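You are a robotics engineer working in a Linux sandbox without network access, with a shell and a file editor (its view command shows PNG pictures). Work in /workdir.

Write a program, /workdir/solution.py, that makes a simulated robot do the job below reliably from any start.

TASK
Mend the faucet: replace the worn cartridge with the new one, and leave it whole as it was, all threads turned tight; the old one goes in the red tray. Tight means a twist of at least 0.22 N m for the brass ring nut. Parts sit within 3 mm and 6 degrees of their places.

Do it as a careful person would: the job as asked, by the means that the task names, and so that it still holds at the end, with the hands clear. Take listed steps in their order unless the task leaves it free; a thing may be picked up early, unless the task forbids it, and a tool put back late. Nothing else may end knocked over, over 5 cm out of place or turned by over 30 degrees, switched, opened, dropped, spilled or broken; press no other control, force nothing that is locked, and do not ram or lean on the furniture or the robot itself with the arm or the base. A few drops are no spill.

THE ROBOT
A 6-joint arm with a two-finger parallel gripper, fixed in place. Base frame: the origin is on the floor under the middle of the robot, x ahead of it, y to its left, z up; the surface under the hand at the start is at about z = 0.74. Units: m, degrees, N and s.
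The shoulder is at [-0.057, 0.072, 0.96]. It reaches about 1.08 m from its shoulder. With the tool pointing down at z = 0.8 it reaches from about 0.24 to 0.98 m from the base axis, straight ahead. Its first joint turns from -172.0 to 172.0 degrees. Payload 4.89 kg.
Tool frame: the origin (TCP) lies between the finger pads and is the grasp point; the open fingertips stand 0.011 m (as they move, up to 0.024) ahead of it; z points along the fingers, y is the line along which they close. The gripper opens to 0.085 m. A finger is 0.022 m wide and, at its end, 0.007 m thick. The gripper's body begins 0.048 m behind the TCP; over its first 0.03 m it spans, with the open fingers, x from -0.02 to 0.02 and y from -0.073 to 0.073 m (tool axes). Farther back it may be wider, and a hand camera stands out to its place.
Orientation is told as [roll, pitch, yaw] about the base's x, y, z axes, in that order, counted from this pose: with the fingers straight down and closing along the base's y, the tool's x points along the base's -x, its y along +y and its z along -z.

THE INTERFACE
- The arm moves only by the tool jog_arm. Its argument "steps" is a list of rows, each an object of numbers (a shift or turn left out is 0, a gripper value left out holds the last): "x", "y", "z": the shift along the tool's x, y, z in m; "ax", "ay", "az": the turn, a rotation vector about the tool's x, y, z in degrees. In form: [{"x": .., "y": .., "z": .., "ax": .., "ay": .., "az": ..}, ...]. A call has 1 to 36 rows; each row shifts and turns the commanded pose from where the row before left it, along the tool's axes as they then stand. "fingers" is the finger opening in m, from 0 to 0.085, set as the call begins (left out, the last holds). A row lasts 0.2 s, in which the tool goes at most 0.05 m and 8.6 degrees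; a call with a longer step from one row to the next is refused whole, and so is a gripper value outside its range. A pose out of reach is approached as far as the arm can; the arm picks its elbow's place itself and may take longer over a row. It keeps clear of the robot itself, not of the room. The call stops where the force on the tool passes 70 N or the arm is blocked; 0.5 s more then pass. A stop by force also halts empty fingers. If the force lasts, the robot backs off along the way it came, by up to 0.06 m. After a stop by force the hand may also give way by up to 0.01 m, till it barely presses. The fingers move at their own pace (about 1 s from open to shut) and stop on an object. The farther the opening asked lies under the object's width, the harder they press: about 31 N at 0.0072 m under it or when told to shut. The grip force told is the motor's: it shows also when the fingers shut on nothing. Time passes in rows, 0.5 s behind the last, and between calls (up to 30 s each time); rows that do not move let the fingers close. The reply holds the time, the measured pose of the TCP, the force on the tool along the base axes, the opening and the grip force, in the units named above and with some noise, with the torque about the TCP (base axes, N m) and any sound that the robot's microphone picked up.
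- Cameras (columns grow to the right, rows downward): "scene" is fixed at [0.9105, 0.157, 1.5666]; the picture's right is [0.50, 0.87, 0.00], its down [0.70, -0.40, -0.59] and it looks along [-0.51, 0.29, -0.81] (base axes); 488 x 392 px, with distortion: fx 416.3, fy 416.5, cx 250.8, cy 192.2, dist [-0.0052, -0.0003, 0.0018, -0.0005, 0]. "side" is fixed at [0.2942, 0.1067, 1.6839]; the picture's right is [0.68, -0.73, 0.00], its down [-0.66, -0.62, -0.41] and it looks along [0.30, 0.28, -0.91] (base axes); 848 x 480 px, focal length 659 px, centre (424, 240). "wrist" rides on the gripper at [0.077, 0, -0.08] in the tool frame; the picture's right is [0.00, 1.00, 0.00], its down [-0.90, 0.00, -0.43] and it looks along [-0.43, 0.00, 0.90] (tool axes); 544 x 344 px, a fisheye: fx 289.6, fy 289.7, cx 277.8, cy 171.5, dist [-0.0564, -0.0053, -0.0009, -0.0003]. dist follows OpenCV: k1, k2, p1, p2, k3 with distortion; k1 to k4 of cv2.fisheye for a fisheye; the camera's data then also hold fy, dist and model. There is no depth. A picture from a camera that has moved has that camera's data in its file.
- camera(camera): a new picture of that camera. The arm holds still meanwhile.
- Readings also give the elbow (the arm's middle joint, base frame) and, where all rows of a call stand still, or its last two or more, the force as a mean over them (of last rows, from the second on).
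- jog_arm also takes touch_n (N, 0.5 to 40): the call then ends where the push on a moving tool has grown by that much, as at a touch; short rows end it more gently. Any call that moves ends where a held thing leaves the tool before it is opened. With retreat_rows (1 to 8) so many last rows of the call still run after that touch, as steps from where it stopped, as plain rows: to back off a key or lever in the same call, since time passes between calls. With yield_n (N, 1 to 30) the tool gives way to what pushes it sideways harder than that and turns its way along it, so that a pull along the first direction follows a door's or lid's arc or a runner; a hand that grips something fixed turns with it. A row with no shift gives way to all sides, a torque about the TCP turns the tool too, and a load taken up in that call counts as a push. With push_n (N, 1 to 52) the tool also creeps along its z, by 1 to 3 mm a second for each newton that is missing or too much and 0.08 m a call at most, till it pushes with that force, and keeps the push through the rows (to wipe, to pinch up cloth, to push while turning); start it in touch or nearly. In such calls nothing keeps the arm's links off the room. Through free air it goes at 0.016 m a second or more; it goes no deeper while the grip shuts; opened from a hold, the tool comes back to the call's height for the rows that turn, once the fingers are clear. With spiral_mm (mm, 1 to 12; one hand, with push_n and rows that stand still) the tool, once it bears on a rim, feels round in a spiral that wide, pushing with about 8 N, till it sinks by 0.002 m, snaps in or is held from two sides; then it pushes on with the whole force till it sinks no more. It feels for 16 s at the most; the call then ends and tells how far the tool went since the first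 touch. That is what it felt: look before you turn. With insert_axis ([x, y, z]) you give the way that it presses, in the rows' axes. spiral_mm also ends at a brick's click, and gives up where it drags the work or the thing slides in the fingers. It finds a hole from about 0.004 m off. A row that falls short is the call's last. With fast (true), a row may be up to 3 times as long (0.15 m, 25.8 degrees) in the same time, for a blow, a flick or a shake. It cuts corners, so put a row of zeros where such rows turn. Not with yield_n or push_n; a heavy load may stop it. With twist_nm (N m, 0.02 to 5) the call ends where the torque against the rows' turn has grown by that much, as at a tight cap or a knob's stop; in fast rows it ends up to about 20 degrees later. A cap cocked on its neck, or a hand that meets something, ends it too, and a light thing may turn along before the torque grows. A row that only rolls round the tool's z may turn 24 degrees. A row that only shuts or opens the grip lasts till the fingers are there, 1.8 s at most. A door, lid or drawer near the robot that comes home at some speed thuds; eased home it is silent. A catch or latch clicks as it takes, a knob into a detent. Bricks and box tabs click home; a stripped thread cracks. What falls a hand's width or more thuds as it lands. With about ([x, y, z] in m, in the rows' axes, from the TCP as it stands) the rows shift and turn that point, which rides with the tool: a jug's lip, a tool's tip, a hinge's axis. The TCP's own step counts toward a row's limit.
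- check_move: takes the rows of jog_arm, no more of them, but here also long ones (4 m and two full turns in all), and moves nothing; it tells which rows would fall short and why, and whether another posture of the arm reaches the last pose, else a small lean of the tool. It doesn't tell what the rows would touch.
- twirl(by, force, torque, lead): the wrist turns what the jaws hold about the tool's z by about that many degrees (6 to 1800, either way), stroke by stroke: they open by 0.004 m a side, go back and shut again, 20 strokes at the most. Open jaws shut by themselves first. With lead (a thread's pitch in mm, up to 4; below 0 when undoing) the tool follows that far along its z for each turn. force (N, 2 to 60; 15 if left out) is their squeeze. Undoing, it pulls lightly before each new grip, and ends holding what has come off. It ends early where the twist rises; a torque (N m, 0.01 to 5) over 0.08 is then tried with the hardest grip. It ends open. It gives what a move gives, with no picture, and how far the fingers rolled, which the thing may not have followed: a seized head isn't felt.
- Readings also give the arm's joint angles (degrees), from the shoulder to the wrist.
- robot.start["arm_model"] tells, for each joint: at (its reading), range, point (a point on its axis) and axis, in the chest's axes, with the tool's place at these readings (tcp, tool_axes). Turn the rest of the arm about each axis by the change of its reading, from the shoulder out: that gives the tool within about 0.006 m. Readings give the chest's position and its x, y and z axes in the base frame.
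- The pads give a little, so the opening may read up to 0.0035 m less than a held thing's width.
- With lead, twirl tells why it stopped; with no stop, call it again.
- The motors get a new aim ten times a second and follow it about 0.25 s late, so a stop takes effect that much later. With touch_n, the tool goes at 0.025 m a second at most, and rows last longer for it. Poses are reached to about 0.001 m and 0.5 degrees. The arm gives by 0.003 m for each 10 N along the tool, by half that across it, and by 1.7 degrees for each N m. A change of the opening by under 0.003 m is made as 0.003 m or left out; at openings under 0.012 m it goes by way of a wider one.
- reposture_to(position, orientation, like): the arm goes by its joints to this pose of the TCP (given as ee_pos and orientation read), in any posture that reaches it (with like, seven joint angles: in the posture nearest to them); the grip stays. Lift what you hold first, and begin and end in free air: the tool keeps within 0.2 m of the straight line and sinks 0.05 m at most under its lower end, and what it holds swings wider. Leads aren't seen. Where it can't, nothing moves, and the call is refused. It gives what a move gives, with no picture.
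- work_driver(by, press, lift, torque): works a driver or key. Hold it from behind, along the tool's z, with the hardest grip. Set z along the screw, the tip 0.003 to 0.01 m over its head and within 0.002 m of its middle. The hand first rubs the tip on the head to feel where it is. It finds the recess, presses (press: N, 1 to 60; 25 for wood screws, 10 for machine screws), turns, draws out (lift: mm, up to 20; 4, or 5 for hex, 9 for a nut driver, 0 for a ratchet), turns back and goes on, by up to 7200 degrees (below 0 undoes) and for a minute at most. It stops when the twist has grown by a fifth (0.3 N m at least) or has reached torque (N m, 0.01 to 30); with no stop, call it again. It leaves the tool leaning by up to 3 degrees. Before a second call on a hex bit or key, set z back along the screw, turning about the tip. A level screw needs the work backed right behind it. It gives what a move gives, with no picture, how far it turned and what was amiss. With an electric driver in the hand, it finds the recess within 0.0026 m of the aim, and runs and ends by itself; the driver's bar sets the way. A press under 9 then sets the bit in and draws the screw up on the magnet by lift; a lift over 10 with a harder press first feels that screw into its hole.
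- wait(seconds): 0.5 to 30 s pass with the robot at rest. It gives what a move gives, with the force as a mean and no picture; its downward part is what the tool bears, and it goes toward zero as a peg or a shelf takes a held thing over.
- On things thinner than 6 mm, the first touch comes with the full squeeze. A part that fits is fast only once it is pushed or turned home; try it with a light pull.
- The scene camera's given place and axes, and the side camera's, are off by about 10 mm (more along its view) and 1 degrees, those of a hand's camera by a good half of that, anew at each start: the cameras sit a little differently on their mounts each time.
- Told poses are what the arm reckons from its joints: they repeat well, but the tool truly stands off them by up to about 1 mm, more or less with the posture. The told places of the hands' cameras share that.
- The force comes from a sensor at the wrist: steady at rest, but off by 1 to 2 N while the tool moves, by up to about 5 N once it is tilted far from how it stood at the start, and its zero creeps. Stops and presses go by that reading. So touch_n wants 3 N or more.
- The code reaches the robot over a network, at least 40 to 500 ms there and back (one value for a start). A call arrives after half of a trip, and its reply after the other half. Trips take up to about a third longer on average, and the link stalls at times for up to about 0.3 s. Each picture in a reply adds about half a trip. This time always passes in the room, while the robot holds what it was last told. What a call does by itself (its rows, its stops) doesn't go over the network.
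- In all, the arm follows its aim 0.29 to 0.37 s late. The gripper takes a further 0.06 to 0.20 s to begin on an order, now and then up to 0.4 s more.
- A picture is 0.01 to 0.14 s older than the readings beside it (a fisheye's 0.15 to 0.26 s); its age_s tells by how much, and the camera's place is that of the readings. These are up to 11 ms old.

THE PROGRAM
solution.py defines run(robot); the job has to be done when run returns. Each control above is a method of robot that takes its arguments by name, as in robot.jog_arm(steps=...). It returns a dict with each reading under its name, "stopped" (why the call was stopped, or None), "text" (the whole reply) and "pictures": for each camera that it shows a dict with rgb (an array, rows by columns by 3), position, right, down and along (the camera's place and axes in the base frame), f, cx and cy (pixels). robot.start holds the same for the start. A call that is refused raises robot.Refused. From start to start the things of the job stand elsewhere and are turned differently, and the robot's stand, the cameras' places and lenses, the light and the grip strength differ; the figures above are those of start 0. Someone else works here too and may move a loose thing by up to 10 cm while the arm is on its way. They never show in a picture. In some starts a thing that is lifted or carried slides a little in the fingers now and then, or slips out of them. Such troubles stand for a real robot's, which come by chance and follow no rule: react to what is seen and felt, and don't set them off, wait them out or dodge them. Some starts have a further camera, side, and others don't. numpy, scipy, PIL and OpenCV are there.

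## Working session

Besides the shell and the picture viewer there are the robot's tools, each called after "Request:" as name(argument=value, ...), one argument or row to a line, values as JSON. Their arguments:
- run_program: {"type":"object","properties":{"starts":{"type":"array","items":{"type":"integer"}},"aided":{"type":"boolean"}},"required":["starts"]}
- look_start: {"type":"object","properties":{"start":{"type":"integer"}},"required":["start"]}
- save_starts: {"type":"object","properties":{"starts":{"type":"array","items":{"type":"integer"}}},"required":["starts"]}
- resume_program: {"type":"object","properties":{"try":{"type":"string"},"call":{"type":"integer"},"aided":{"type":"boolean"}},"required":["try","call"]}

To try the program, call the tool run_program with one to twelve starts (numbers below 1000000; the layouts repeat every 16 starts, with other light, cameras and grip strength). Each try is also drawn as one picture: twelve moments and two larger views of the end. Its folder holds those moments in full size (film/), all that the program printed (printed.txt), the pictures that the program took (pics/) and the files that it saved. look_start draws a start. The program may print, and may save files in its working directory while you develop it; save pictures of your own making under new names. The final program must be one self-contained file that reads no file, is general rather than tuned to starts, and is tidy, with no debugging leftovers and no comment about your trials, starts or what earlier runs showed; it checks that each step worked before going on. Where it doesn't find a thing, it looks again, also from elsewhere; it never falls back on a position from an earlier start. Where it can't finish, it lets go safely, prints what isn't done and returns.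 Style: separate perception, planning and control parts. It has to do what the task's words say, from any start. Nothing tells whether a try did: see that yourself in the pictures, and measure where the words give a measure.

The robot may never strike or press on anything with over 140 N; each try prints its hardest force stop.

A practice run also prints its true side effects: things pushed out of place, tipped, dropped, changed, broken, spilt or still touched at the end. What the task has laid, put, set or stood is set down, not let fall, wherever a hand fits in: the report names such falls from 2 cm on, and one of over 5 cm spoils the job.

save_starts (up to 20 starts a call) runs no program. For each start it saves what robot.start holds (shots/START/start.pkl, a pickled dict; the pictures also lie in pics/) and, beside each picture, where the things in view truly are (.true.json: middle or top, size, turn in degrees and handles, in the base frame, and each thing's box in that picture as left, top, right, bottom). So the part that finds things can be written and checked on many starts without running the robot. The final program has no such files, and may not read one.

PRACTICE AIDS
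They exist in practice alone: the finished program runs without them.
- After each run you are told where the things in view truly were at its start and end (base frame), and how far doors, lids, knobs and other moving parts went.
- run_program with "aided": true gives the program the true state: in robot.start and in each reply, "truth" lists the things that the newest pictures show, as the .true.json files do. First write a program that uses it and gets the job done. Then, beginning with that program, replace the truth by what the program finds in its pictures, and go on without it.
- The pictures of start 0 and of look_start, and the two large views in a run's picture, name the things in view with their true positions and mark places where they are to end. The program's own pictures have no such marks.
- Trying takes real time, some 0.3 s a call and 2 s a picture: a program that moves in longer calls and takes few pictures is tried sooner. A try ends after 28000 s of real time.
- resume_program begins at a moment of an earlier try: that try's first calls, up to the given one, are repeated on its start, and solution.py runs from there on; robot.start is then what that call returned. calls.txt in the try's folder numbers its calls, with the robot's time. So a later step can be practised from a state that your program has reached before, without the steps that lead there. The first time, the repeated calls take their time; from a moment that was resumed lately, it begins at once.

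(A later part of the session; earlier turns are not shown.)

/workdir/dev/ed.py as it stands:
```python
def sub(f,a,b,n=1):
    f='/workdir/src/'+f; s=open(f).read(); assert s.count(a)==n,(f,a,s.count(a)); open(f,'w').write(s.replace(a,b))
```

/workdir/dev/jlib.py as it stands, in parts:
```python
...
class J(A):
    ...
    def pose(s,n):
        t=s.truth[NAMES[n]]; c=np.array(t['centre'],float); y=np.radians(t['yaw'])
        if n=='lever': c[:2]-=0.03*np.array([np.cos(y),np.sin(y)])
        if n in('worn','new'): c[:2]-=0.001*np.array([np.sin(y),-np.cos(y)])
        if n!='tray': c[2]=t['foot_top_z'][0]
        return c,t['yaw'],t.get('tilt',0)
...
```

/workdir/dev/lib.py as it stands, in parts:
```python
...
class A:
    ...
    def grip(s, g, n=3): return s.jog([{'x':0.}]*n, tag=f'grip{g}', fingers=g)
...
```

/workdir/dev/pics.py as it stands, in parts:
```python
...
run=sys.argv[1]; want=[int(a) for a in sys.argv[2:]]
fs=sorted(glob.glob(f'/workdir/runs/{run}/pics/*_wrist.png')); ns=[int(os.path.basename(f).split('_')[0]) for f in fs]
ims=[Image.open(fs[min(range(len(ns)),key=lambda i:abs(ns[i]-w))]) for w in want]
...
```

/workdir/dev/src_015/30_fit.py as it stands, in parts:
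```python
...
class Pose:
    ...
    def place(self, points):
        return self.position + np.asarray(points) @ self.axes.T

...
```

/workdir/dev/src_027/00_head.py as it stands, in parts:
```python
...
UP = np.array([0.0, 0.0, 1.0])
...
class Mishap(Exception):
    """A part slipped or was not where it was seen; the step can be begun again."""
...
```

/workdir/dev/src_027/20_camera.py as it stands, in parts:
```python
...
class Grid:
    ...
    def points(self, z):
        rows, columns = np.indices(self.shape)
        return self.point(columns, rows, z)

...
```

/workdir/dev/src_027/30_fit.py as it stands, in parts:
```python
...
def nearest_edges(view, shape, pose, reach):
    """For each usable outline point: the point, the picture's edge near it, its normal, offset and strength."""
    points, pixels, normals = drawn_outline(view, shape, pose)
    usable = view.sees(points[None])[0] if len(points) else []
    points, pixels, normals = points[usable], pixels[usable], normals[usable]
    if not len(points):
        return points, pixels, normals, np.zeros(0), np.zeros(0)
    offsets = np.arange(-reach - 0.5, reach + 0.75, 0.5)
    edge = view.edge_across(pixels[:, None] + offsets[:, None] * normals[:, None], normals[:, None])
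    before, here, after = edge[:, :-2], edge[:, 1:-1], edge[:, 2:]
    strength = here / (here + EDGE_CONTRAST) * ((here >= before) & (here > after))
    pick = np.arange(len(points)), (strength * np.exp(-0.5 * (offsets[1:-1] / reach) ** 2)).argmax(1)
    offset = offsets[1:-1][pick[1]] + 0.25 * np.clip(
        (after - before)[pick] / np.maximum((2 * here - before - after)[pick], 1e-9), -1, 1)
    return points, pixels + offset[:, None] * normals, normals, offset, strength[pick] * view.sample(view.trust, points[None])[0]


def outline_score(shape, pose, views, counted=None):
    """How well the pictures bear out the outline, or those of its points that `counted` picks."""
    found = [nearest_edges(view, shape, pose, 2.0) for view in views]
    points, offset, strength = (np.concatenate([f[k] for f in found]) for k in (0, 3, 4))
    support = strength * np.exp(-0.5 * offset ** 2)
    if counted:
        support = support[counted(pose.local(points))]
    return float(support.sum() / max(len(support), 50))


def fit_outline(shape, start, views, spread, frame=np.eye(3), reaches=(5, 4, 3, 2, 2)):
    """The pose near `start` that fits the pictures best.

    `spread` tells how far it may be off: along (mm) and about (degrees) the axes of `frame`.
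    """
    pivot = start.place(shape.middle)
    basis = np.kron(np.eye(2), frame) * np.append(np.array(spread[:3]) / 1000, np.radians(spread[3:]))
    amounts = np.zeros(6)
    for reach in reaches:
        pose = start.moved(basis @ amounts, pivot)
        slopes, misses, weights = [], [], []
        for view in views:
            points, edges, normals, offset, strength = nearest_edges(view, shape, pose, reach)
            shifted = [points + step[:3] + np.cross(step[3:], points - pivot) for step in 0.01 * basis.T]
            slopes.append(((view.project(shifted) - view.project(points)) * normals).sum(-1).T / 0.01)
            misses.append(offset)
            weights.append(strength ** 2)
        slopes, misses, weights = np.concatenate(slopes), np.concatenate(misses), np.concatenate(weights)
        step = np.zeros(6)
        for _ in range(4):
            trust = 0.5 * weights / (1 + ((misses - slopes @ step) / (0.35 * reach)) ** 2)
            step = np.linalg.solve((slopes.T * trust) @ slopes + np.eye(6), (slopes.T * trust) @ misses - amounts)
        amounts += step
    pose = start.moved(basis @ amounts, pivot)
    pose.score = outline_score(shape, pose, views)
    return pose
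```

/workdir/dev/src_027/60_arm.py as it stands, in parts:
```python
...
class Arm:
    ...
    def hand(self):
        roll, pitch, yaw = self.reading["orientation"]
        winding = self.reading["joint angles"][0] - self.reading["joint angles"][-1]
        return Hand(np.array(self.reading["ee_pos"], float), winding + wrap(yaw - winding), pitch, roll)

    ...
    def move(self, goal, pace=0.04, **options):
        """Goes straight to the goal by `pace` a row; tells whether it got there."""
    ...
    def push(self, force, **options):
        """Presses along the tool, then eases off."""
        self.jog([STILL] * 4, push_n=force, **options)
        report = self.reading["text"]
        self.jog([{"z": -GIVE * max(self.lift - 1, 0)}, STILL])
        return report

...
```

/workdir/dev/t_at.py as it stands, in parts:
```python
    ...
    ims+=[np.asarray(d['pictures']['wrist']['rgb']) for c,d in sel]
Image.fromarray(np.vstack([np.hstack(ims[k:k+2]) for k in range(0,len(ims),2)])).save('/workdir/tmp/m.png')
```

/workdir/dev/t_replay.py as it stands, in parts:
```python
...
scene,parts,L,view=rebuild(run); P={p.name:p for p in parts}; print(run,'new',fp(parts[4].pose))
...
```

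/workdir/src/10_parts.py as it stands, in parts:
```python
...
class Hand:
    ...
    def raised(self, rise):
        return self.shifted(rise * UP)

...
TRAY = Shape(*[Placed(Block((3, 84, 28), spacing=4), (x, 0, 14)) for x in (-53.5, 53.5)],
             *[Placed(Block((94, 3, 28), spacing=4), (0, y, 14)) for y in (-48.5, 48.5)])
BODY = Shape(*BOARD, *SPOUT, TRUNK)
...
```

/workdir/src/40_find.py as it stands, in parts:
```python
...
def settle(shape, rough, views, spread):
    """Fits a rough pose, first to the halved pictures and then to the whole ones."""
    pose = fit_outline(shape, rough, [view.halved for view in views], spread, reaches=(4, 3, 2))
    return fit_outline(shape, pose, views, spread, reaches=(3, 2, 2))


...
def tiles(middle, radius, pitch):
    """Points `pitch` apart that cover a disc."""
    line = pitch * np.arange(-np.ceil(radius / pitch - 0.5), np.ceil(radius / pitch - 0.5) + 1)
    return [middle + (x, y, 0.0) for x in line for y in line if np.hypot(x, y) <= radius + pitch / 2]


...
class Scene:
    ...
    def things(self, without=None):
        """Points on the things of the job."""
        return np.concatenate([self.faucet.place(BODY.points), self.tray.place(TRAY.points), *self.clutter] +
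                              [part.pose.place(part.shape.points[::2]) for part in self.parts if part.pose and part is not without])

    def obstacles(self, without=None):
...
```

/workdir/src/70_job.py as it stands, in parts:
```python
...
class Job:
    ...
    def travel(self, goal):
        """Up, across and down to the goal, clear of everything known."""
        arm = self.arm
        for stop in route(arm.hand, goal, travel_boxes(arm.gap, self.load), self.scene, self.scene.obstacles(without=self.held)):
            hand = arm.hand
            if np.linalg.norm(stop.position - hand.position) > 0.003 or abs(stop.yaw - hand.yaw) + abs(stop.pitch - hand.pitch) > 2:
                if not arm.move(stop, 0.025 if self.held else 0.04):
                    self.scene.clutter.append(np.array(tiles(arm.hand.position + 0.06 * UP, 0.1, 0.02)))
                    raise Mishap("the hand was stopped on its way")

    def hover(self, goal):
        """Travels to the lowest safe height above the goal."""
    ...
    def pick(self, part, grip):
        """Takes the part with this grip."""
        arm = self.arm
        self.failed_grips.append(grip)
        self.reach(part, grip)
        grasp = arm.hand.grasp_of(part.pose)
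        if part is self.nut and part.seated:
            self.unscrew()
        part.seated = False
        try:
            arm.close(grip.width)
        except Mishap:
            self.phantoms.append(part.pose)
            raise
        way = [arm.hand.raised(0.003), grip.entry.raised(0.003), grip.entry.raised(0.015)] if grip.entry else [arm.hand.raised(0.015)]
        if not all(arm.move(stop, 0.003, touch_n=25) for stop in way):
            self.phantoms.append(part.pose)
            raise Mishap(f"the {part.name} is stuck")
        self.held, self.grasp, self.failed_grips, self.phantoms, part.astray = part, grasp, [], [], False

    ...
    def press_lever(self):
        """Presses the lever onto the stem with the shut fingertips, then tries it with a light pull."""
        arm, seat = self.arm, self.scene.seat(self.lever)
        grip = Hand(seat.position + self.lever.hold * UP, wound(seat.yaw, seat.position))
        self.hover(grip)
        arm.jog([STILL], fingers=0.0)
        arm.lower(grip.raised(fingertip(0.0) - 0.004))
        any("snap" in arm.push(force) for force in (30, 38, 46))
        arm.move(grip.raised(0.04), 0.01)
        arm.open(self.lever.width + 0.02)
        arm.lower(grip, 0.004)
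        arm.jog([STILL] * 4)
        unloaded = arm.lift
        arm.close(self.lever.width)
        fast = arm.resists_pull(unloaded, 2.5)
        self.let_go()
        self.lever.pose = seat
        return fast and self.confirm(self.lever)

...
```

```bash
cd /workdir/dev; python - <<'E'
from ed import sub
f='30_fit.py'
sub(f,'''the point, the picture's edge near it, its normal, offset and strength."""''','''the point, its normal, and the offset and strength of the picture's edge near it."""''')
sub(f,'return points, pixels, normals, np.zeros(0), np.zeros(0)','return points, normals, np.zeros(0), np.zeros(0)')
sub(f,'return points, pixels + offset[:, None] * normals, normals, offset,','return points, normals, offset,')
sub(f,'for k in (0, 3, 4))','for k in (0, 2, 3))')
sub(f,'spread, frame=np.eye(3), reaches','spread, reaches')
sub(f,"the axes of `frame`.","x, y and z.")
sub(f,'basis = np.kron(np.eye(2), frame) * np.append(np.array(spread[:3]) / 1000, np.radians(spread[3:]))','basis = np.diag(np.append(np.array(spread[:3]) / 1000, np.radians(spread[3:])))')
sub(f,'points, edges, normals, offset, strength = nearest','points, normals, offset, strength = nearest')
sub('40_find.py','''        return np.concatenate([self.faucet.place(BODY.points), self.tray.place(TRAY.points), *self.clutter] +
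                              [part.pose.place(part.shape.points[::2]) for part in self.parts if part.pose and part is not without])
''','''        parts = [part.pose.place(part.shape.points[::2]) for part in self.parts if part.pose and part is not without]
        return np.concatenate([self.faucet.place(BODY.points), self.tray.place(TRAY.points), *self.clutter, *parts])
''')
sub('70_job.py','''            hand = arm.hand
            if np.linalg.norm(stop.position - hand.position) > 0.003 or abs(stop.yaw - hand.yaw) + abs(stop.pitch - hand.pitch) > 2:
                if not arm.move(stop, 0.025 if self.held else 0.04):
                    self.scene.clutter.append(np.array(tiles(arm.hand.position + 0.06 * UP, 0.1, 0.02)))
                    raise Mishap("the hand was stopped on its way")
''','''            hand = arm.hand
            turning = abs(stop.yaw - hand.yaw) + abs(stop.pitch - hand.pitch)
            there = np.linalg.norm(stop.position - hand.position) <= 0.003 and turning <= 2
            if not there and not arm.move(stop, 0.025 if self.held else 0.04):
                self.scene.clutter.append(np.array(tiles(arm.hand.position + 0.06 * UP, 0.1, 0.02)))
                raise Mishap("the hand was stopped on its way")
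''')
sub('70_job.py','''        way = [arm.hand.raised(0.003), grip.entry.raised(0.003), grip.entry.raised(0.015)] if grip.entry else [arm.hand.raised(0.015)]
        if not all(arm.move(stop, 0.003, touch_n=25) for stop in way):
''','''        sideways = [arm.hand.raised(0.003), grip.entry.raised(0.003)] if grip.entry else []
        if not all(arm.move(stop, 0.003, touch_n=25) for stop in (*sideways, (grip.entry or arm.hand).raised(0.015))):
''')
sub('70_job.py','''        any("snap" in arm.push(force) for force in (30, 38, 46))
''','''        for force in (30, 38, 46):
            if "snap" in arm.push(force):
                break
''')
E
cd ..; ./mk.sh final; cd dev; timeout 200 python t_replay.py 027_start44 960 975 0.03; cp -r ../src src_029
```

```text
1729 solution.py
027_start44 new [590.12 565.25 740.53] yaw 65 tilt 0 sc 0.30
970 dome r0.03 old 0.17 => [531.16 491.05 767.31] yaw 120 tilt 90 sc 0.37 err 2 truetilt 90 2s
```

Request:
run_program(
  starts=[47,48,49,50,51,52,53,54,55,56,57,58],
)

```text
start 47: the program ran to its end; ended at 738 s after 300 calls; force stops 0; side effects: none; picture: runs/029_start47/film.png
truly, at the start (base frame, m): new cartridge middle [0.422, 0.75, 0.779], turned -26.0 degrees; chrome dome cover middle [0.537, 0.63, 0.841], turned 0.0 degrees; chrome lever middle [0.567, 0.63, 0.879], turned 0.0 degrees; red tray top [0.636, 0.501, 0.744], turned -9.0 degrees; green tube middle [0.152, 0.534, 0.744]; green tube plug middle [0.192, 0.647, 0.748], turned 0.0 degrees
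truly, at the end (base frame, m): new cartridge middle [0.537, 0.629, 0.838], turned 0.0 degrees; chrome dome cover middle [0.537, 0.63, 0.841], turned 0.0 degrees; chrome lever middle [0.567, 0.63, 0.879], turned 0.0 degrees; worn cartridge middle [0.623, 0.492, 0.783], turned 0.0 degrees; red tray top [0.636, 0.501, 0.744], turned -9.0 degrees; faucet leaflet middle [0.501, 0.906, 0.873], turned 4.0 degrees; red tray middle [0.636, 0.501, 0.754], turned -9.0 degrees
The faucet is mended, and the worn cartridge is in the red tray.

start 48: the program ran to its end; ended at 750 s after 303 calls; force stops 0; side effects: none; picture: runs/029_start48/film.png
truly, at the start (base frame, m): new cartridge middle [0.36, 0.393, 0.779], turned 92.0 degrees; chrome dome cover middle [0.487, 0.48, 0.841], turned 0.0 degrees; chrome lever middle [0.517, 0.48, 0.879], turned 0.0 degrees; red tray top [0.681, 0.383, 0.744], turned 8.0 degrees
truly, at the end (base frame, m): new cartridge middle [0.487, 0.478, 0.838], turned 0.0 degrees; chrome dome cover middle [0.488, 0.48, 0.841], turned 4.0 degrees; chrome lever middle [0.517, 0.48, 0.879], turned 0.0 degrees; worn cartridge middle [0.672, 0.374, 0.783], turned 0.0 degrees; red tray top [0.681, 0.383, 0.744], turned 8.0 degrees; faucet leaflet middle [0.505, 0.692, 0.873], turned 8.0 degrees
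The faucet is mended, and the worn cartridge is in the red tray.

start 49: the program ran to its end; ended at 878 s after 299 calls; force stops 0; side effects: none; picture: runs/029_start49/film.png
truly, at the start (base frame, m): new cartridge middle [0.418, 0.548, 0.779], turned 148.0 degrees; chrome dome cover middle [0.637, 0.63, 0.841], turned 0.0 degrees; chrome lever middle [0.667, 0.63, 0.879], turned 0.0 degrees; red tray top [0.73, 0.482, 0.744], turned -2.0 degrees; green tube middle [0.252, 0.534, 0.744]; green tube plug middle [0.292, 0.647, 0.748], turned 0.0 degrees; green tube plug middle [0.212, 0.647, 0.748], turned 0.0 degrees; red tube middle [0.119, 0.535, 0.744]; red tube plug middle [0.159, 0.647, 0.748], turned 0.0 degrees
truly, at the end (base frame, m): new cartridge middle [0.638, 0.629, 0.838], turned 0.0 degrees; chrome dome cover middle [0.638, 0.629, 0.841], turned 4.0 degrees; chrome lever middle [0.667, 0.63, 0.879], turned 0.0 degrees; worn cartridge middle [0.719, 0.473, 0.783], turned 0.0 degrees; red tray top [0.73, 0.482, 0.744], turned -2.0 degrees; red tray middle [0.73, 0.482, 0.754], turned -2.0 degrees
The faucet is mended, and the worn cartridge is in the red tray.

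start 50: the program ran to its end; ended at 851 s after 313 calls; force stops 0; side effects: none; picture: runs/029_start50/film.png
truly, at the start (base frame, m): new cartridge middle [0.394, 0.53, 0.779], turned -161.0 degrees; chrome dome cover middle [0.587, 0.53, 0.841], turned 0.0 degrees; chrome lever middle [0.617, 0.53, 0.879], turned 0.0 degrees; red tray top [0.742, 0.399, 0.744], turned -14.0 degrees; green tube middle [0.202, 0.434, 0.744]; green tube plug middle [0.242, 0.547, 0.748], turned 0.0 degrees; green tube plug middle [0.162, 0.547, 0.748], turned 0.0 degrees; red tube plug middle [0.109, 0.547, 0.748], turned 0.0 degrees; red tube middle [0.069, 0.435, 0.744]
truly, at the end (base frame, m): new cartridge middle [0.588, 0.528, 0.838], turned 0.0 degrees; chrome dome cover middle [0.588, 0.529, 0.841], turned 1.0 degrees; chrome lever middle [0.617, 0.53, 0.879], turned 0.0 degrees; worn cartridge middle [0.729, 0.392, 0.783], turned 1.0 degrees; red tray top [0.742, 0.399, 0.744], turned -14.0 degrees; faucet leaflet middle [0.591, 0.755, 0.873], turned 9.0 degrees; red tray middle [0.742, 0.399, 0.754], turned -14.0 degrees
The faucet is mended, and the worn cartridge is in the red tray.

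start 51: the program ran to its end; ended at 839 s after 330 calls; force stops 0; side effects: none; picture: runs/029_start51/film.png
truly, at the start (base frame, m): new cartridge middle [0.532, 0.412, 0.779], turned 95.0 degrees; chrome dome cover middle [0.587, 0.53, 0.841], turned 0.0 degrees; chrome lever middle [0.617, 0.53, 0.879], turned 0.0 degrees; red tray top [0.764, 0.452, 0.744], turned -6.0 degrees
truly, at the end (base frame, m): new cartridge middle [0.587, 0.529, 0.838], turned 0.0 degrees; chrome dome cover middle [0.587, 0.53, 0.841], turned 0.0 degrees; chrome lever middle [0.617, 0.53, 0.879], turned 0.0 degrees; worn cartridge middle [0.755, 0.448, 0.783], turned 0.0 degrees; red tray top [0.764, 0.453, 0.744], turned -6.0 degrees; faucet leaflet middle [0.551, 0.762, 0.873], turned -15.0 degrees; red tray middle [0.764, 0.453, 0.754], turned -6.0 degrees
The faucet is mended, and the worn cartridge is in the red tray.

start 52: the program ran to its end; ended at 758 s after 311 calls; force stops 0; side effects: none; picture: runs/029_start52/film.png
truly, at the start (base frame, m): new cartridge middle [0.445, 0.463, 0.779], turned -20.0 degrees; chrome dome cover middle [0.637, 0.58, 0.841], turned 0.0 degrees; chrome lever middle [0.667, 0.58, 0.879], turned 0.0 degrees; red tray top [0.816, 0.471, 0.744], turned -35.0 degrees; green tube middle [0.252, 0.484, 0.744]
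truly, at the end (base frame, m): new cartridge middle [0.637, 0.579, 0.838], turned -1.0 degrees; chrome dome cover middle [0.638, 0.581, 0.841], turned 4.0 degrees; chrome lever middle [0.667, 0.58, 0.879], turned 0.0 degrees; worn cartridge middle [0.806, 0.464, 0.783], turned -1.0 degrees; red tray top [0.816, 0.471, 0.744], turned -35.0 degrees; faucet leaflet middle [0.623, 0.875, 0.873], turned -8.0 degrees; red tray middle [0.816, 0.471, 0.754], turned -35.0 degrees
The faucet is mended, and the worn cartridge is in the red tray.

start 53: the program ran to its end; ended at 859 s after 308 calls; force stops 0; side effects: none; picture: runs/029_start53/film.png
truly, at the start (base frame, m): new cartridge middle [0.495, 0.393, 0.779], turned -29.0 degrees; chrome dome cover middle [0.637, 0.53, 0.841], turned 0.0 degrees; chrome lever middle [0.667, 0.53, 0.879], turned 0.0 degrees; red tray top [0.831, 0.453, 0.744], turned 7.0 degrees
truly, at the end (base frame, m): new cartridge middle [0.637, 0.529, 0.838], turned 0.0 degrees; chrome dome cover middle [0.638, 0.53, 0.841], turned 0.0 degrees; chrome lever middle [0.667, 0.53, 0.879], turned 0.0 degrees; worn cartridge middle [0.817, 0.44, 0.783], turned 0.0 degrees; red tray top [0.831, 0.453, 0.744], turned 7.0 degrees; faucet leaflet middle [0.612, 0.741, 0.873], turned 3.0 degrees; red tray middle [0.831, 0.453, 0.754], turned 7.0 degrees
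The faucet is mended, and the worn cartridge is in the red tray.

start 54: the program ran to its end; ended at 831 s after 308 calls; force stops 0; side effects: none; picture: runs/029_start54/film.png
truly, at the start (base frame, m): new cartridge middle [0.422, 0.505, 0.779], turned 133.0 degrees; chrome dome cover middle [0.537, 0.53, 0.841], turned 0.0 degrees; chrome lever middle [0.567, 0.53, 0.879], turned 0.0 degrees; red tray top [0.718, 0.389, 0.744], turned -26.0 degrees; green tube middle [0.152, 0.435, 0.744]; green tube plug middle [0.112, 0.547, 0.748], turned 0.0 degrees; red tube middle [0.019, 0.435, 0.744]; red tube plug middle [0.059, 0.547, 0.748], turned 0.0 degrees; green tube plug middle [0.192, 0.547, 0.748], turned 0.0 degrees; red tube plug middle [-0.021, 0.547, 0.748], turned 0.0 degrees
truly, at the end (base frame, m): new cartridge middle [0.537, 0.528, 0.838], turned 0.0 degrees; chrome dome cover middle [0.537, 0.529, 0.841], turned 0.0 degrees; chrome lever middle [0.567, 0.53, 0.879], turned -1.0 degrees; worn cartridge middle [0.707, 0.381, 0.783], turned 0.0 degrees; red tray top [0.718, 0.389, 0.744], turned -26.0 degrees; faucet leaflet middle [0.518, 0.741, 0.873], turned 7.0 degrees
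The faucet is mended, and the worn cartridge is in the red tray.

start 55: the program ran to its end; ended at 824 s after 305 calls; force stops 0; side effects: none; picture: runs/029_start55/film.png
truly, at the start (base frame, m): new cartridge middle [0.44, 0.679, 0.779], turned -67.0 degrees; chrome dome cover middle [0.587, 0.68, 0.841], turned 0.0 degrees; chrome lever middle [0.617, 0.68, 0.879], turned 0.0 degrees; red tray top [0.759, 0.551, 0.744], turned -10.0 degrees
truly, at the end (base frame, m): new cartridge middle [0.587, 0.679, 0.838], turned 0.0 degrees; chrome dome cover middle [0.587, 0.679, 0.841], turned 0.0 degrees; chrome lever middle [0.617, 0.68, 0.879], turned 0.0 degrees; worn cartridge middle [0.749, 0.542, 0.783], turned 0.0 degrees; red tray top [0.759, 0.551, 0.744], turned -10.0 degrees; faucet leaflet middle [0.575, 0.917, 0.873], turned -1.0 degrees; red tray middle [0.759, 0.551, 0.754], turned -10.0 degrees
The faucet is mended, and the worn cartridge is in the red tray.

start 56: the program ran to its end; ended at 970 s after 360 calls; force stops 0; side effects: none; picture: runs/029_start56/film.png
truly, at the start (base frame, m): new cartridge middle [0.518, 0.468, 0.779], turned -21.0 degrees; chrome dome cover middle [0.537, 0.63, 0.841], turned 0.0 degrees; chrome lever middle [0.567, 0.63, 0.879], turned 0.0 degrees; red tray top [0.687, 0.484, 0.744], turned 4.0 degrees
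truly, at the end (base frame, m): new cartridge middle [0.537, 0.628, 0.838], turned -1.0 degrees; chrome dome cover middle [0.538, 0.63, 0.841], turned -1.0 degrees; chrome lever middle [0.567, 0.63, 0.879], turned 0.0 degrees; worn cartridge middle [0.678, 0.474, 0.783], turned 0.0 degrees; red tray top [0.687, 0.484, 0.744], turned 4.0 degrees; faucet leaflet middle [0.54, 0.876, 0.873], turned 18.0 degrees; red tray middle [0.687, 0.484, 0.754], turned 4.0 degrees
The faucet is mended, and the worn cartridge is in the red tray.

start 57: the program ran to its end; ended at 816 s after 314 calls; force stops 0; side effects: none; picture: runs/029_start57/film.png
truly, at the start (base frame, m): new cartridge middle [0.471, 0.52, 0.779], turned -98.0 degrees; chrome dome cover middle [0.637, 0.53, 0.841], turned 0.0 degrees; chrome lever middle [0.667, 0.53, 0.879], turned 0.0 degrees; red tray top [0.831, 0.491, 0.744], turned -10.0 degrees; red tube middle [0.119, 0.435, 0.744]; red tube plug middle [0.159, 0.547, 0.748], turned 0.0 degrees; red tube plug middle [0.079, 0.547, 0.748], turned 0.0 degrees; green tube middle [0.252, 0.435, 0.744]; green tube plug middle [0.212, 0.547, 0.748], turned 0.0 degrees; green tube plug middle [0.292, 0.547, 0.748], turned 0.0 degrees
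truly, at the end (base frame, m): new cartridge middle [0.637, 0.529, 0.838], turned 0.0 degrees; chrome dome cover middle [0.636, 0.53, 0.841], turned 1.0 degrees; chrome lever middle [0.667, 0.53, 0.879], turned 0.0 degrees; worn cartridge middle [0.819, 0.479, 0.783], turned 0.0 degrees; red tray top [0.831, 0.491, 0.744], turned -10.0 degrees; faucet leaflet middle [0.609, 0.729, 0.873], turned -3.0 degrees; red tray middle [0.831, 0.491, 0.754], turned -10.0 degrees
The faucet is mended, and the worn cartridge is in the red tray.

start 58: the program ran to its end; ended at 1107 s after 367 calls; force stops 0; side effects: none; picture: runs/029_start58/film.png
truly, at the start (base frame, m): new cartridge middle [0.355, 0.429, 0.779], turned 20.0 degrees; chrome dome cover middle [0.487, 0.53, 0.841], turned 0.0 degrees; chrome lever middle [0.517, 0.53, 0.879], turned 0.0 degrees; red tray top [0.671, 0.43, 0.744], turned 14.0 degrees; red tray middle [0.671, 0.43, 0.754], turned 14.0 degrees
truly, at the end (base frame, m): new cartridge middle [0.487, 0.529, 0.838], turned 0.0 degrees; chrome dome cover middle [0.486, 0.529, 0.841], turned 136.0 degrees; chrome lever middle [0.517, 0.529, 0.879], turned -2.0 degrees; worn cartridge middle [0.661, 0.422, 0.783], turned 0.0 degrees; red tray top [0.671, 0.43, 0.744], turned 14.0 degrees; faucet leaflet middle [0.431, 0.756, 0.873], turned -16.0 degrees; red tray middle [0.671, 0.43, 0.754], turned 14.0 degrees
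The faucet is mended, and the worn cartridge is in the red tray.
```

```bash
cd /workdir/runs; ls 029_start58; head -30 029_start58/calls.txt | cut -c1-200; for d in 029_start*; do echo $d $(cat $d/printed.txt | tr '\n' ' ') $(grep -c -i "left the tool" $d/calls.txt); done
```

```text
calls.txt
film
film.png
pics
printed.txt
solution.py
1 0.1 s camera
2 0.4 s camera
3 3.2 s jog_arm
4 3.4 s camera
5 6.1 s jog_arm
6 6.3 s camera
7 23.4 s jog_arm
8 23.6 s camera
9 25.3 s jog_arm
10 25.5 s camera
11 27.8 s jog_arm
12 28.1 s camera
13 30.6 s jog_arm
14 30.8 s camera
15 33.3 s jog_arm
16 33.5 s camera
17 35.8 s jog_arm
18 36.0 s camera
19 37.9 s jog_arm
20 38.1 s camera
21 41.6 s jog_arm
22 41.8 s camera
23 43.6 s jog_arm
24 75.4 s jog_arm
25 75.6 s camera
26 79.3 s jog_arm
27 79.5 s camera
28 81.0 s jog_arm
29 81.2 s camera
30 82.7 s jog_arm
029_start47 The faucet is mended, and the worn cartridge is in the red tray. 0
029_start48 The faucet is mended, and the worn cartridge is in the red tray. 0
029_start49 The faucet is mended, and the worn cartridge is in the red tray. 0
029_start50 The faucet is mended, and the worn cartridge is in the red tray. 0
029_start51 The faucet is mended, and the worn cartridge is in the red tray. 0
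029_start52 The faucet is mended, and the worn cartridge is in the red tray. 0
029_start53 The faucet is mended, and the worn cartridge is in the red tray. 0
029_start54 The faucet is mended, and the worn cartridge is in the red tray. 0
029_start55 The faucet is mended, and the worn cartridge is in the red tray. 0
029_start56 The faucet is mended, and the worn cartridge is in the red tray. 0
029_start57 The faucet is mended, and the worn cartridge is in the red tray. 0
029_start58 The faucet is mended, and the worn cartridge is in the red tray. 0
```

View /workdir/runs/029_start58/film.png

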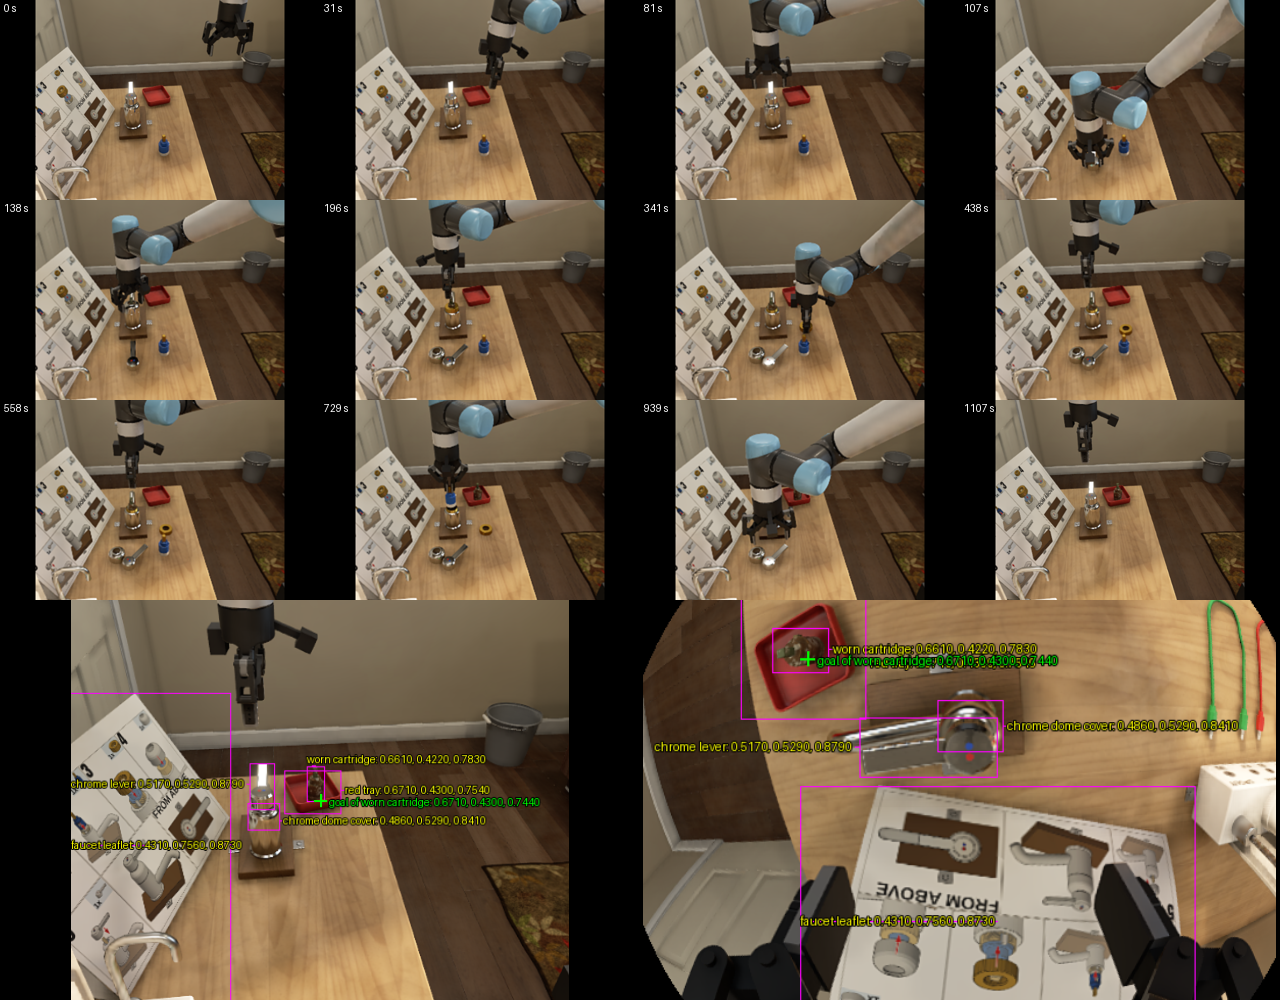

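```bash
cd /workdir/runs/029_start58; ls pics | head -80 | tr '\n' ' '; echo; awk '$2>120 && $2<200' calls.txt | tr '\n' ';'; echo; awk '$2>360 && $2<640' calls.txt | tr '\n' ';'; cat pics/$(ls pics | grep json | sed -n 20p)
```

```text
000_scene.json 000_scene.png 000_side.json 000_side.png 000_wrist.json 000_wrist.png 001_scene.json 001_scene.png 002_side.json 002_side.png 004_wrist.json 004_wrist.png 007_wrist.json 007_wrist.png 010_wrist.json 010_wrist.png 012_wrist.json 012_wrist.png 014_wrist.json 014_wrist.png 017_wrist.json 017_wrist.png 019_wrist.json 019_wrist.png 022_wrist.json 022_wrist.png 024_wrist.json 024_wrist.png 027_wrist.json 027_wrist.png 031_wrist.json 031_wrist.png 033_wrist.json 033_wrist.png 036_wrist.json 036_wrist.png 050_wrist.json 050_wrist.png 060_wrist.json 060_wrist.png 062_wrist.json 062_wrist.png 066_wrist.json 066_wrist.png 068_wrist.json 068_wrist.png 071_wrist.json 071_wrist.png 089_wrist.json 089_wrist.png 092_wrist.json 092_wrist.png 095_wrist.json 095_wrist.png 097_wrist.json 097_wrist.png 099_wrist.json 099_wrist.png 102_wrist.json 102_wrist.png 104_wrist.json 104_wrist.png 106_wrist.json 106_wrist.png 109_wrist.json 109_wrist.png 127_wrist.json 127_wrist.png 136_wrist.json 136_wrist.png 138_wrist.json 138_wrist.png 142_wrist.json 142_wrist.png 144_wrist.json 144_wrist.png 146_wrist.json 146_wrist.png 157_wrist.json 157_wrist.png 
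51 121.7 s jog_arm;52 123.7 s jog_arm;53 123.9 s camera;54 127.6 s jog_arm;55 127.8 s camera;56 130.4 s jog_arm;57 130.6 s camera;58 131.9 s jog_arm;59 135.7 s jog_arm;60 136.9 s jog_arm;61 138.1 s jog_arm;62 139.3 s jog_arm;63 141.1 s jog_arm;64 143.2 s jog_arm;65 145.7 s jog_arm;66 147.4 s jog_arm;67 149.2 s jog_arm;68 150.7 s jog_arm;69 152.9 s jog_arm;70 155.0 s jog_arm;71 156.4 s jog_arm;72 156.6 s camera;73 158.2 s jog_arm;74 161.6 s jog_arm;75 161.8 s camera;76 184.7 s jog_arm;77 184.9 s camera;78 188.6 s jog_arm;79 188.8 s camera;80 192.4 s jog_arm;81 192.6 s camera;82 196.3 s jog_arm;83 196.5 s camera;
119 362.9 s jog_arm;120 363.1 s camera;121 366.6 s jog_arm;122 366.8 s camera;123 368.7 s jog_arm;124 371.6 s jog_arm;125 373.4 s jog_arm;126 375.5 s jog_arm;127 376.8 s jog_arm;128 378.6 s jog_arm;129 380.2 s jog_arm;130 382.4 s jog_arm;131 383.8 s jog_arm;132 384.0 s camera;133 387.7 s jog_arm;134 387.9 s camera;135 409.2 s jog_arm;136 409.6 s camera;137 413.3 s jog_arm;138 413.5 s camera;139 437.8 s jog_arm;140 438.0 s camera;141 441.7 s jog_arm;142 441.9 s camera;143 464.9 s jog_arm;144 465.1 s camera;145 472.3 s jog_arm;146 472.5 s camera;147 497.6 s jog_arm;148 497.8 s camera;149 501.5 s jog_arm;150 501.7 s camera;151 521.6 s jog_arm;152 521.8 s camera;153 525.5 s jog_arm;154 525.8 s camera;155 558.2 s jog_arm;156 558.4 s camera;157 562.2 s jog_arm;158 562.4 s camera;159 578.9 s jog_arm;160 579.1 s camera;161 582.8 s jog_arm;162 583.0 s camera;163 586.7 s jog_arm;164 586.9 s camera;165 620.4 s jog_arm;166 620.6 s camera;167 624.4 s jog_arm;168 624.6 s camera;{"position": [0.2307, 0.5228, 0.9457], "right": [-0.1191, 0.9929, 0.0047], "down": [0.8969, 0.1055, 0.4294], "along": [0.4258, 0.0553, -0.9031], "f": 289.6, "cx": 277.8, "cy": 171.5, "fy": 289.7, "dist":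 [-0.0564, -0.0053, -0.0009, -0.0003], "model": "fisheye", "age_s": 0.204}
```

```bash
cd /workdir; cat > dev/t_pics.py <<'E'
"""montage of a run's wrist pictures: python t_pics.py RUN first last"""
import sys,glob,cv2,numpy as np,os
run,a,b=sys.argv[1],int(sys.argv[2]),int(sys.argv[3])
fs=[f for f in sorted(glob.glob(f'/workdir/runs/{run}/pics/*_wrist.png')) if a<=int(os.path.basename(f)[:3])<=b]
ims=[]
for f in fs:
    im=cv2.imread(f); cv2.putText(im,os.path.basename(f)[:3],(5,25),0,0.9,(0,255,255),2); ims.append(im)
n=int(sys.argv[4]) if len(sys.argv)>4 else 3
while len(ims)%n: ims.append(np.zeros_like(ims[0]))
m=np.vstack([np.hstack(ims[i:i+n]) for i in range(0,len(ims),n)])
s=min(1,1632/m.shape[1]); cv2.imwrite('/workdir/tmp/m.png',cv2.resize(m,None,fx=s,fy=s,interpolation=cv2.INTER_AREA))
E
python dev/t_pics.py 029_start58 50 106
```

```text
(no output)
```

View /workdir/tmp/m.png

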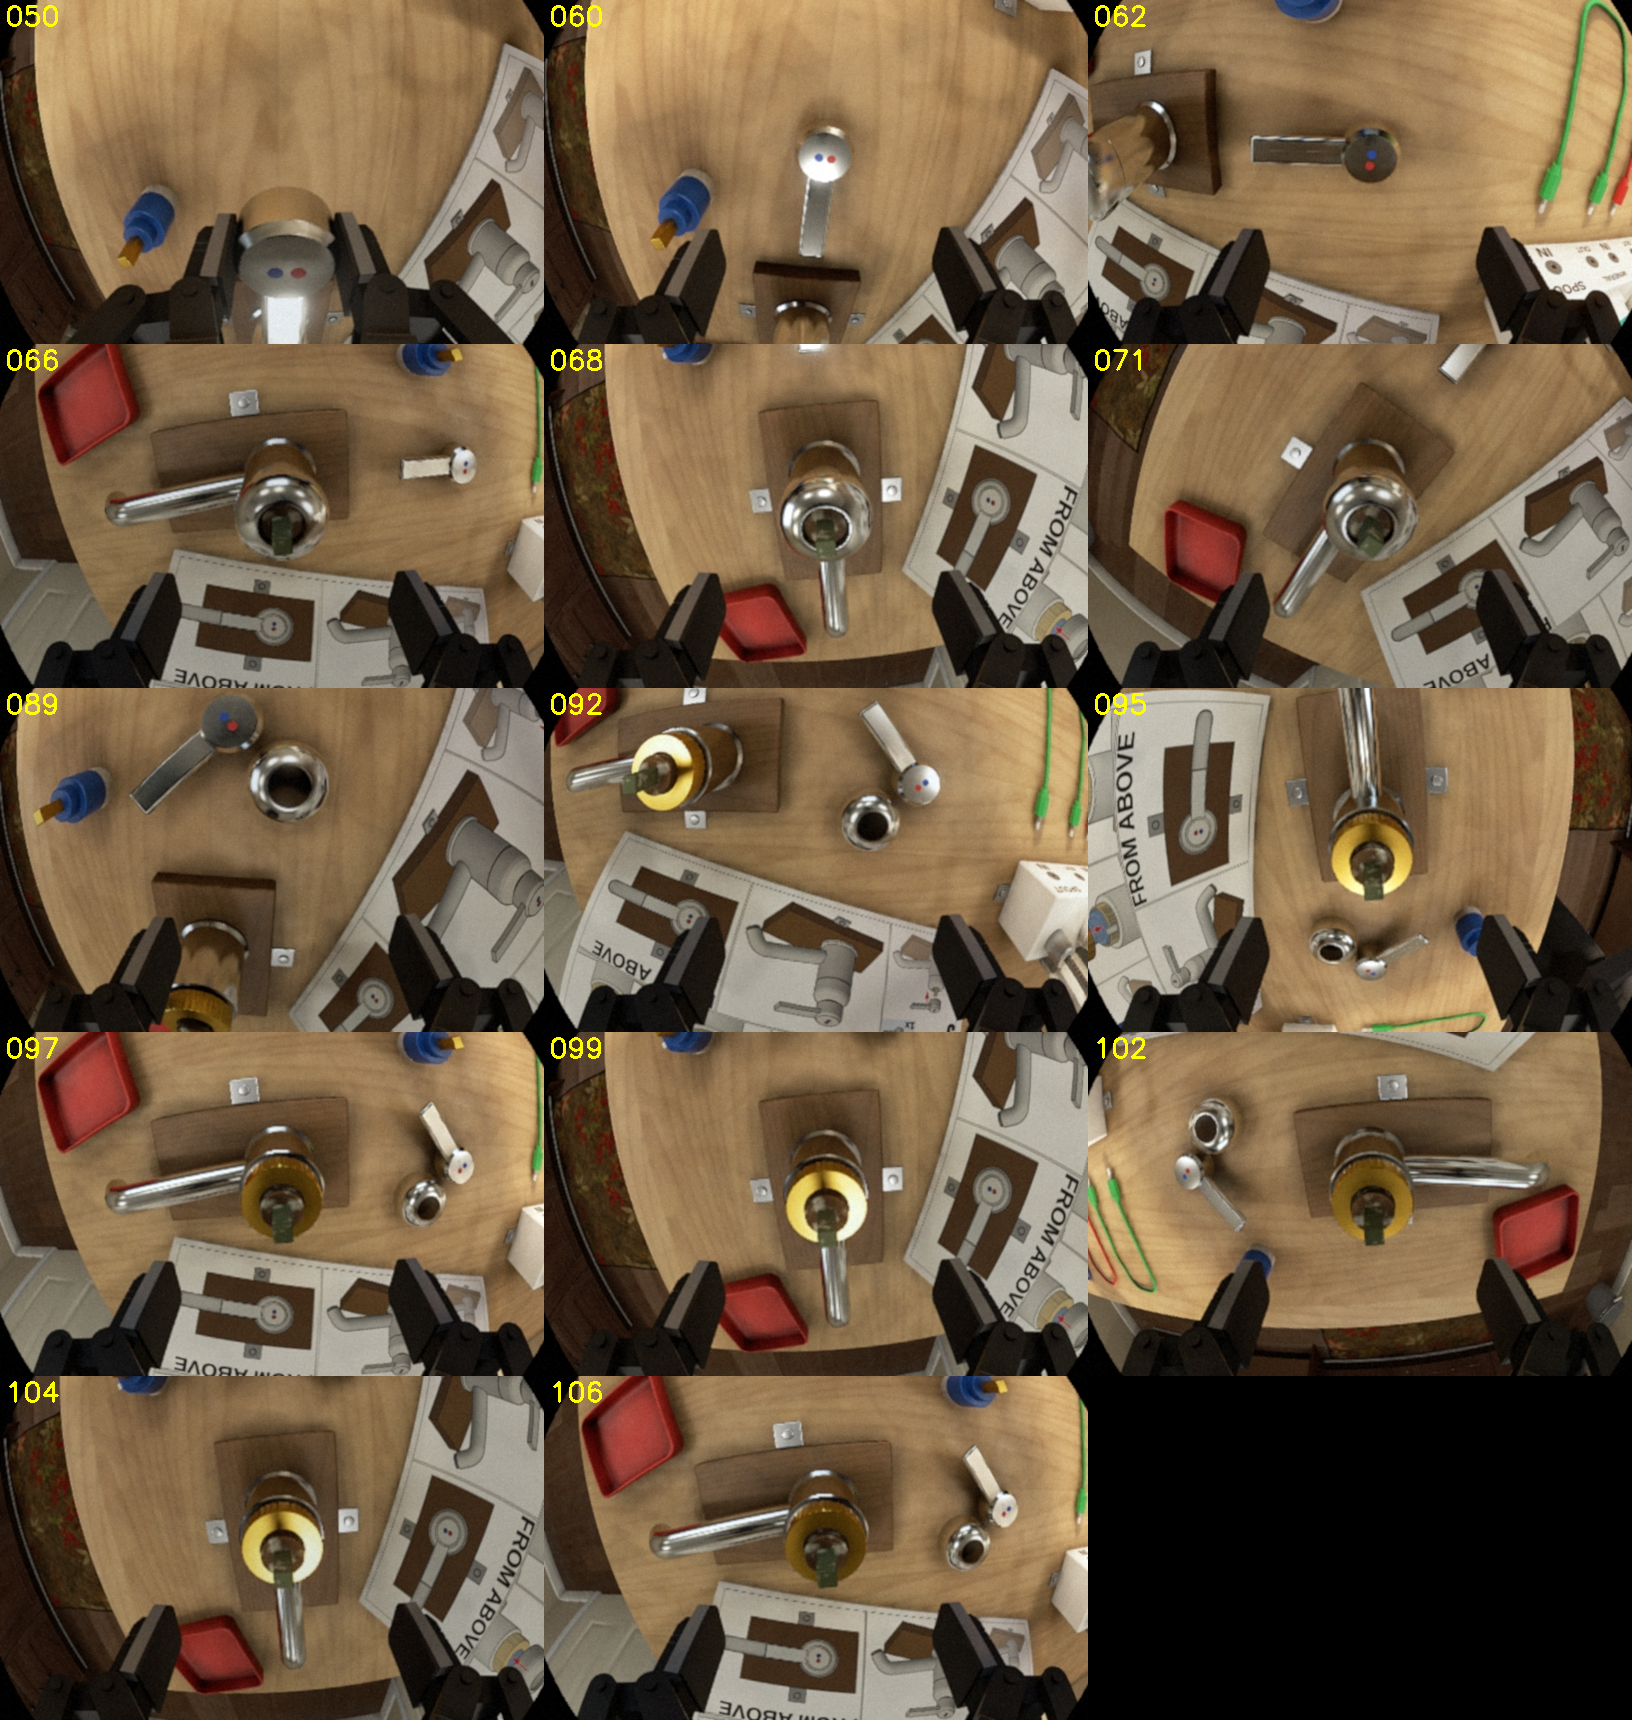

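```bash
cd /workdir; python dev/t_pics.py 029_start58 142 215 4
```

```text
(no output)
```

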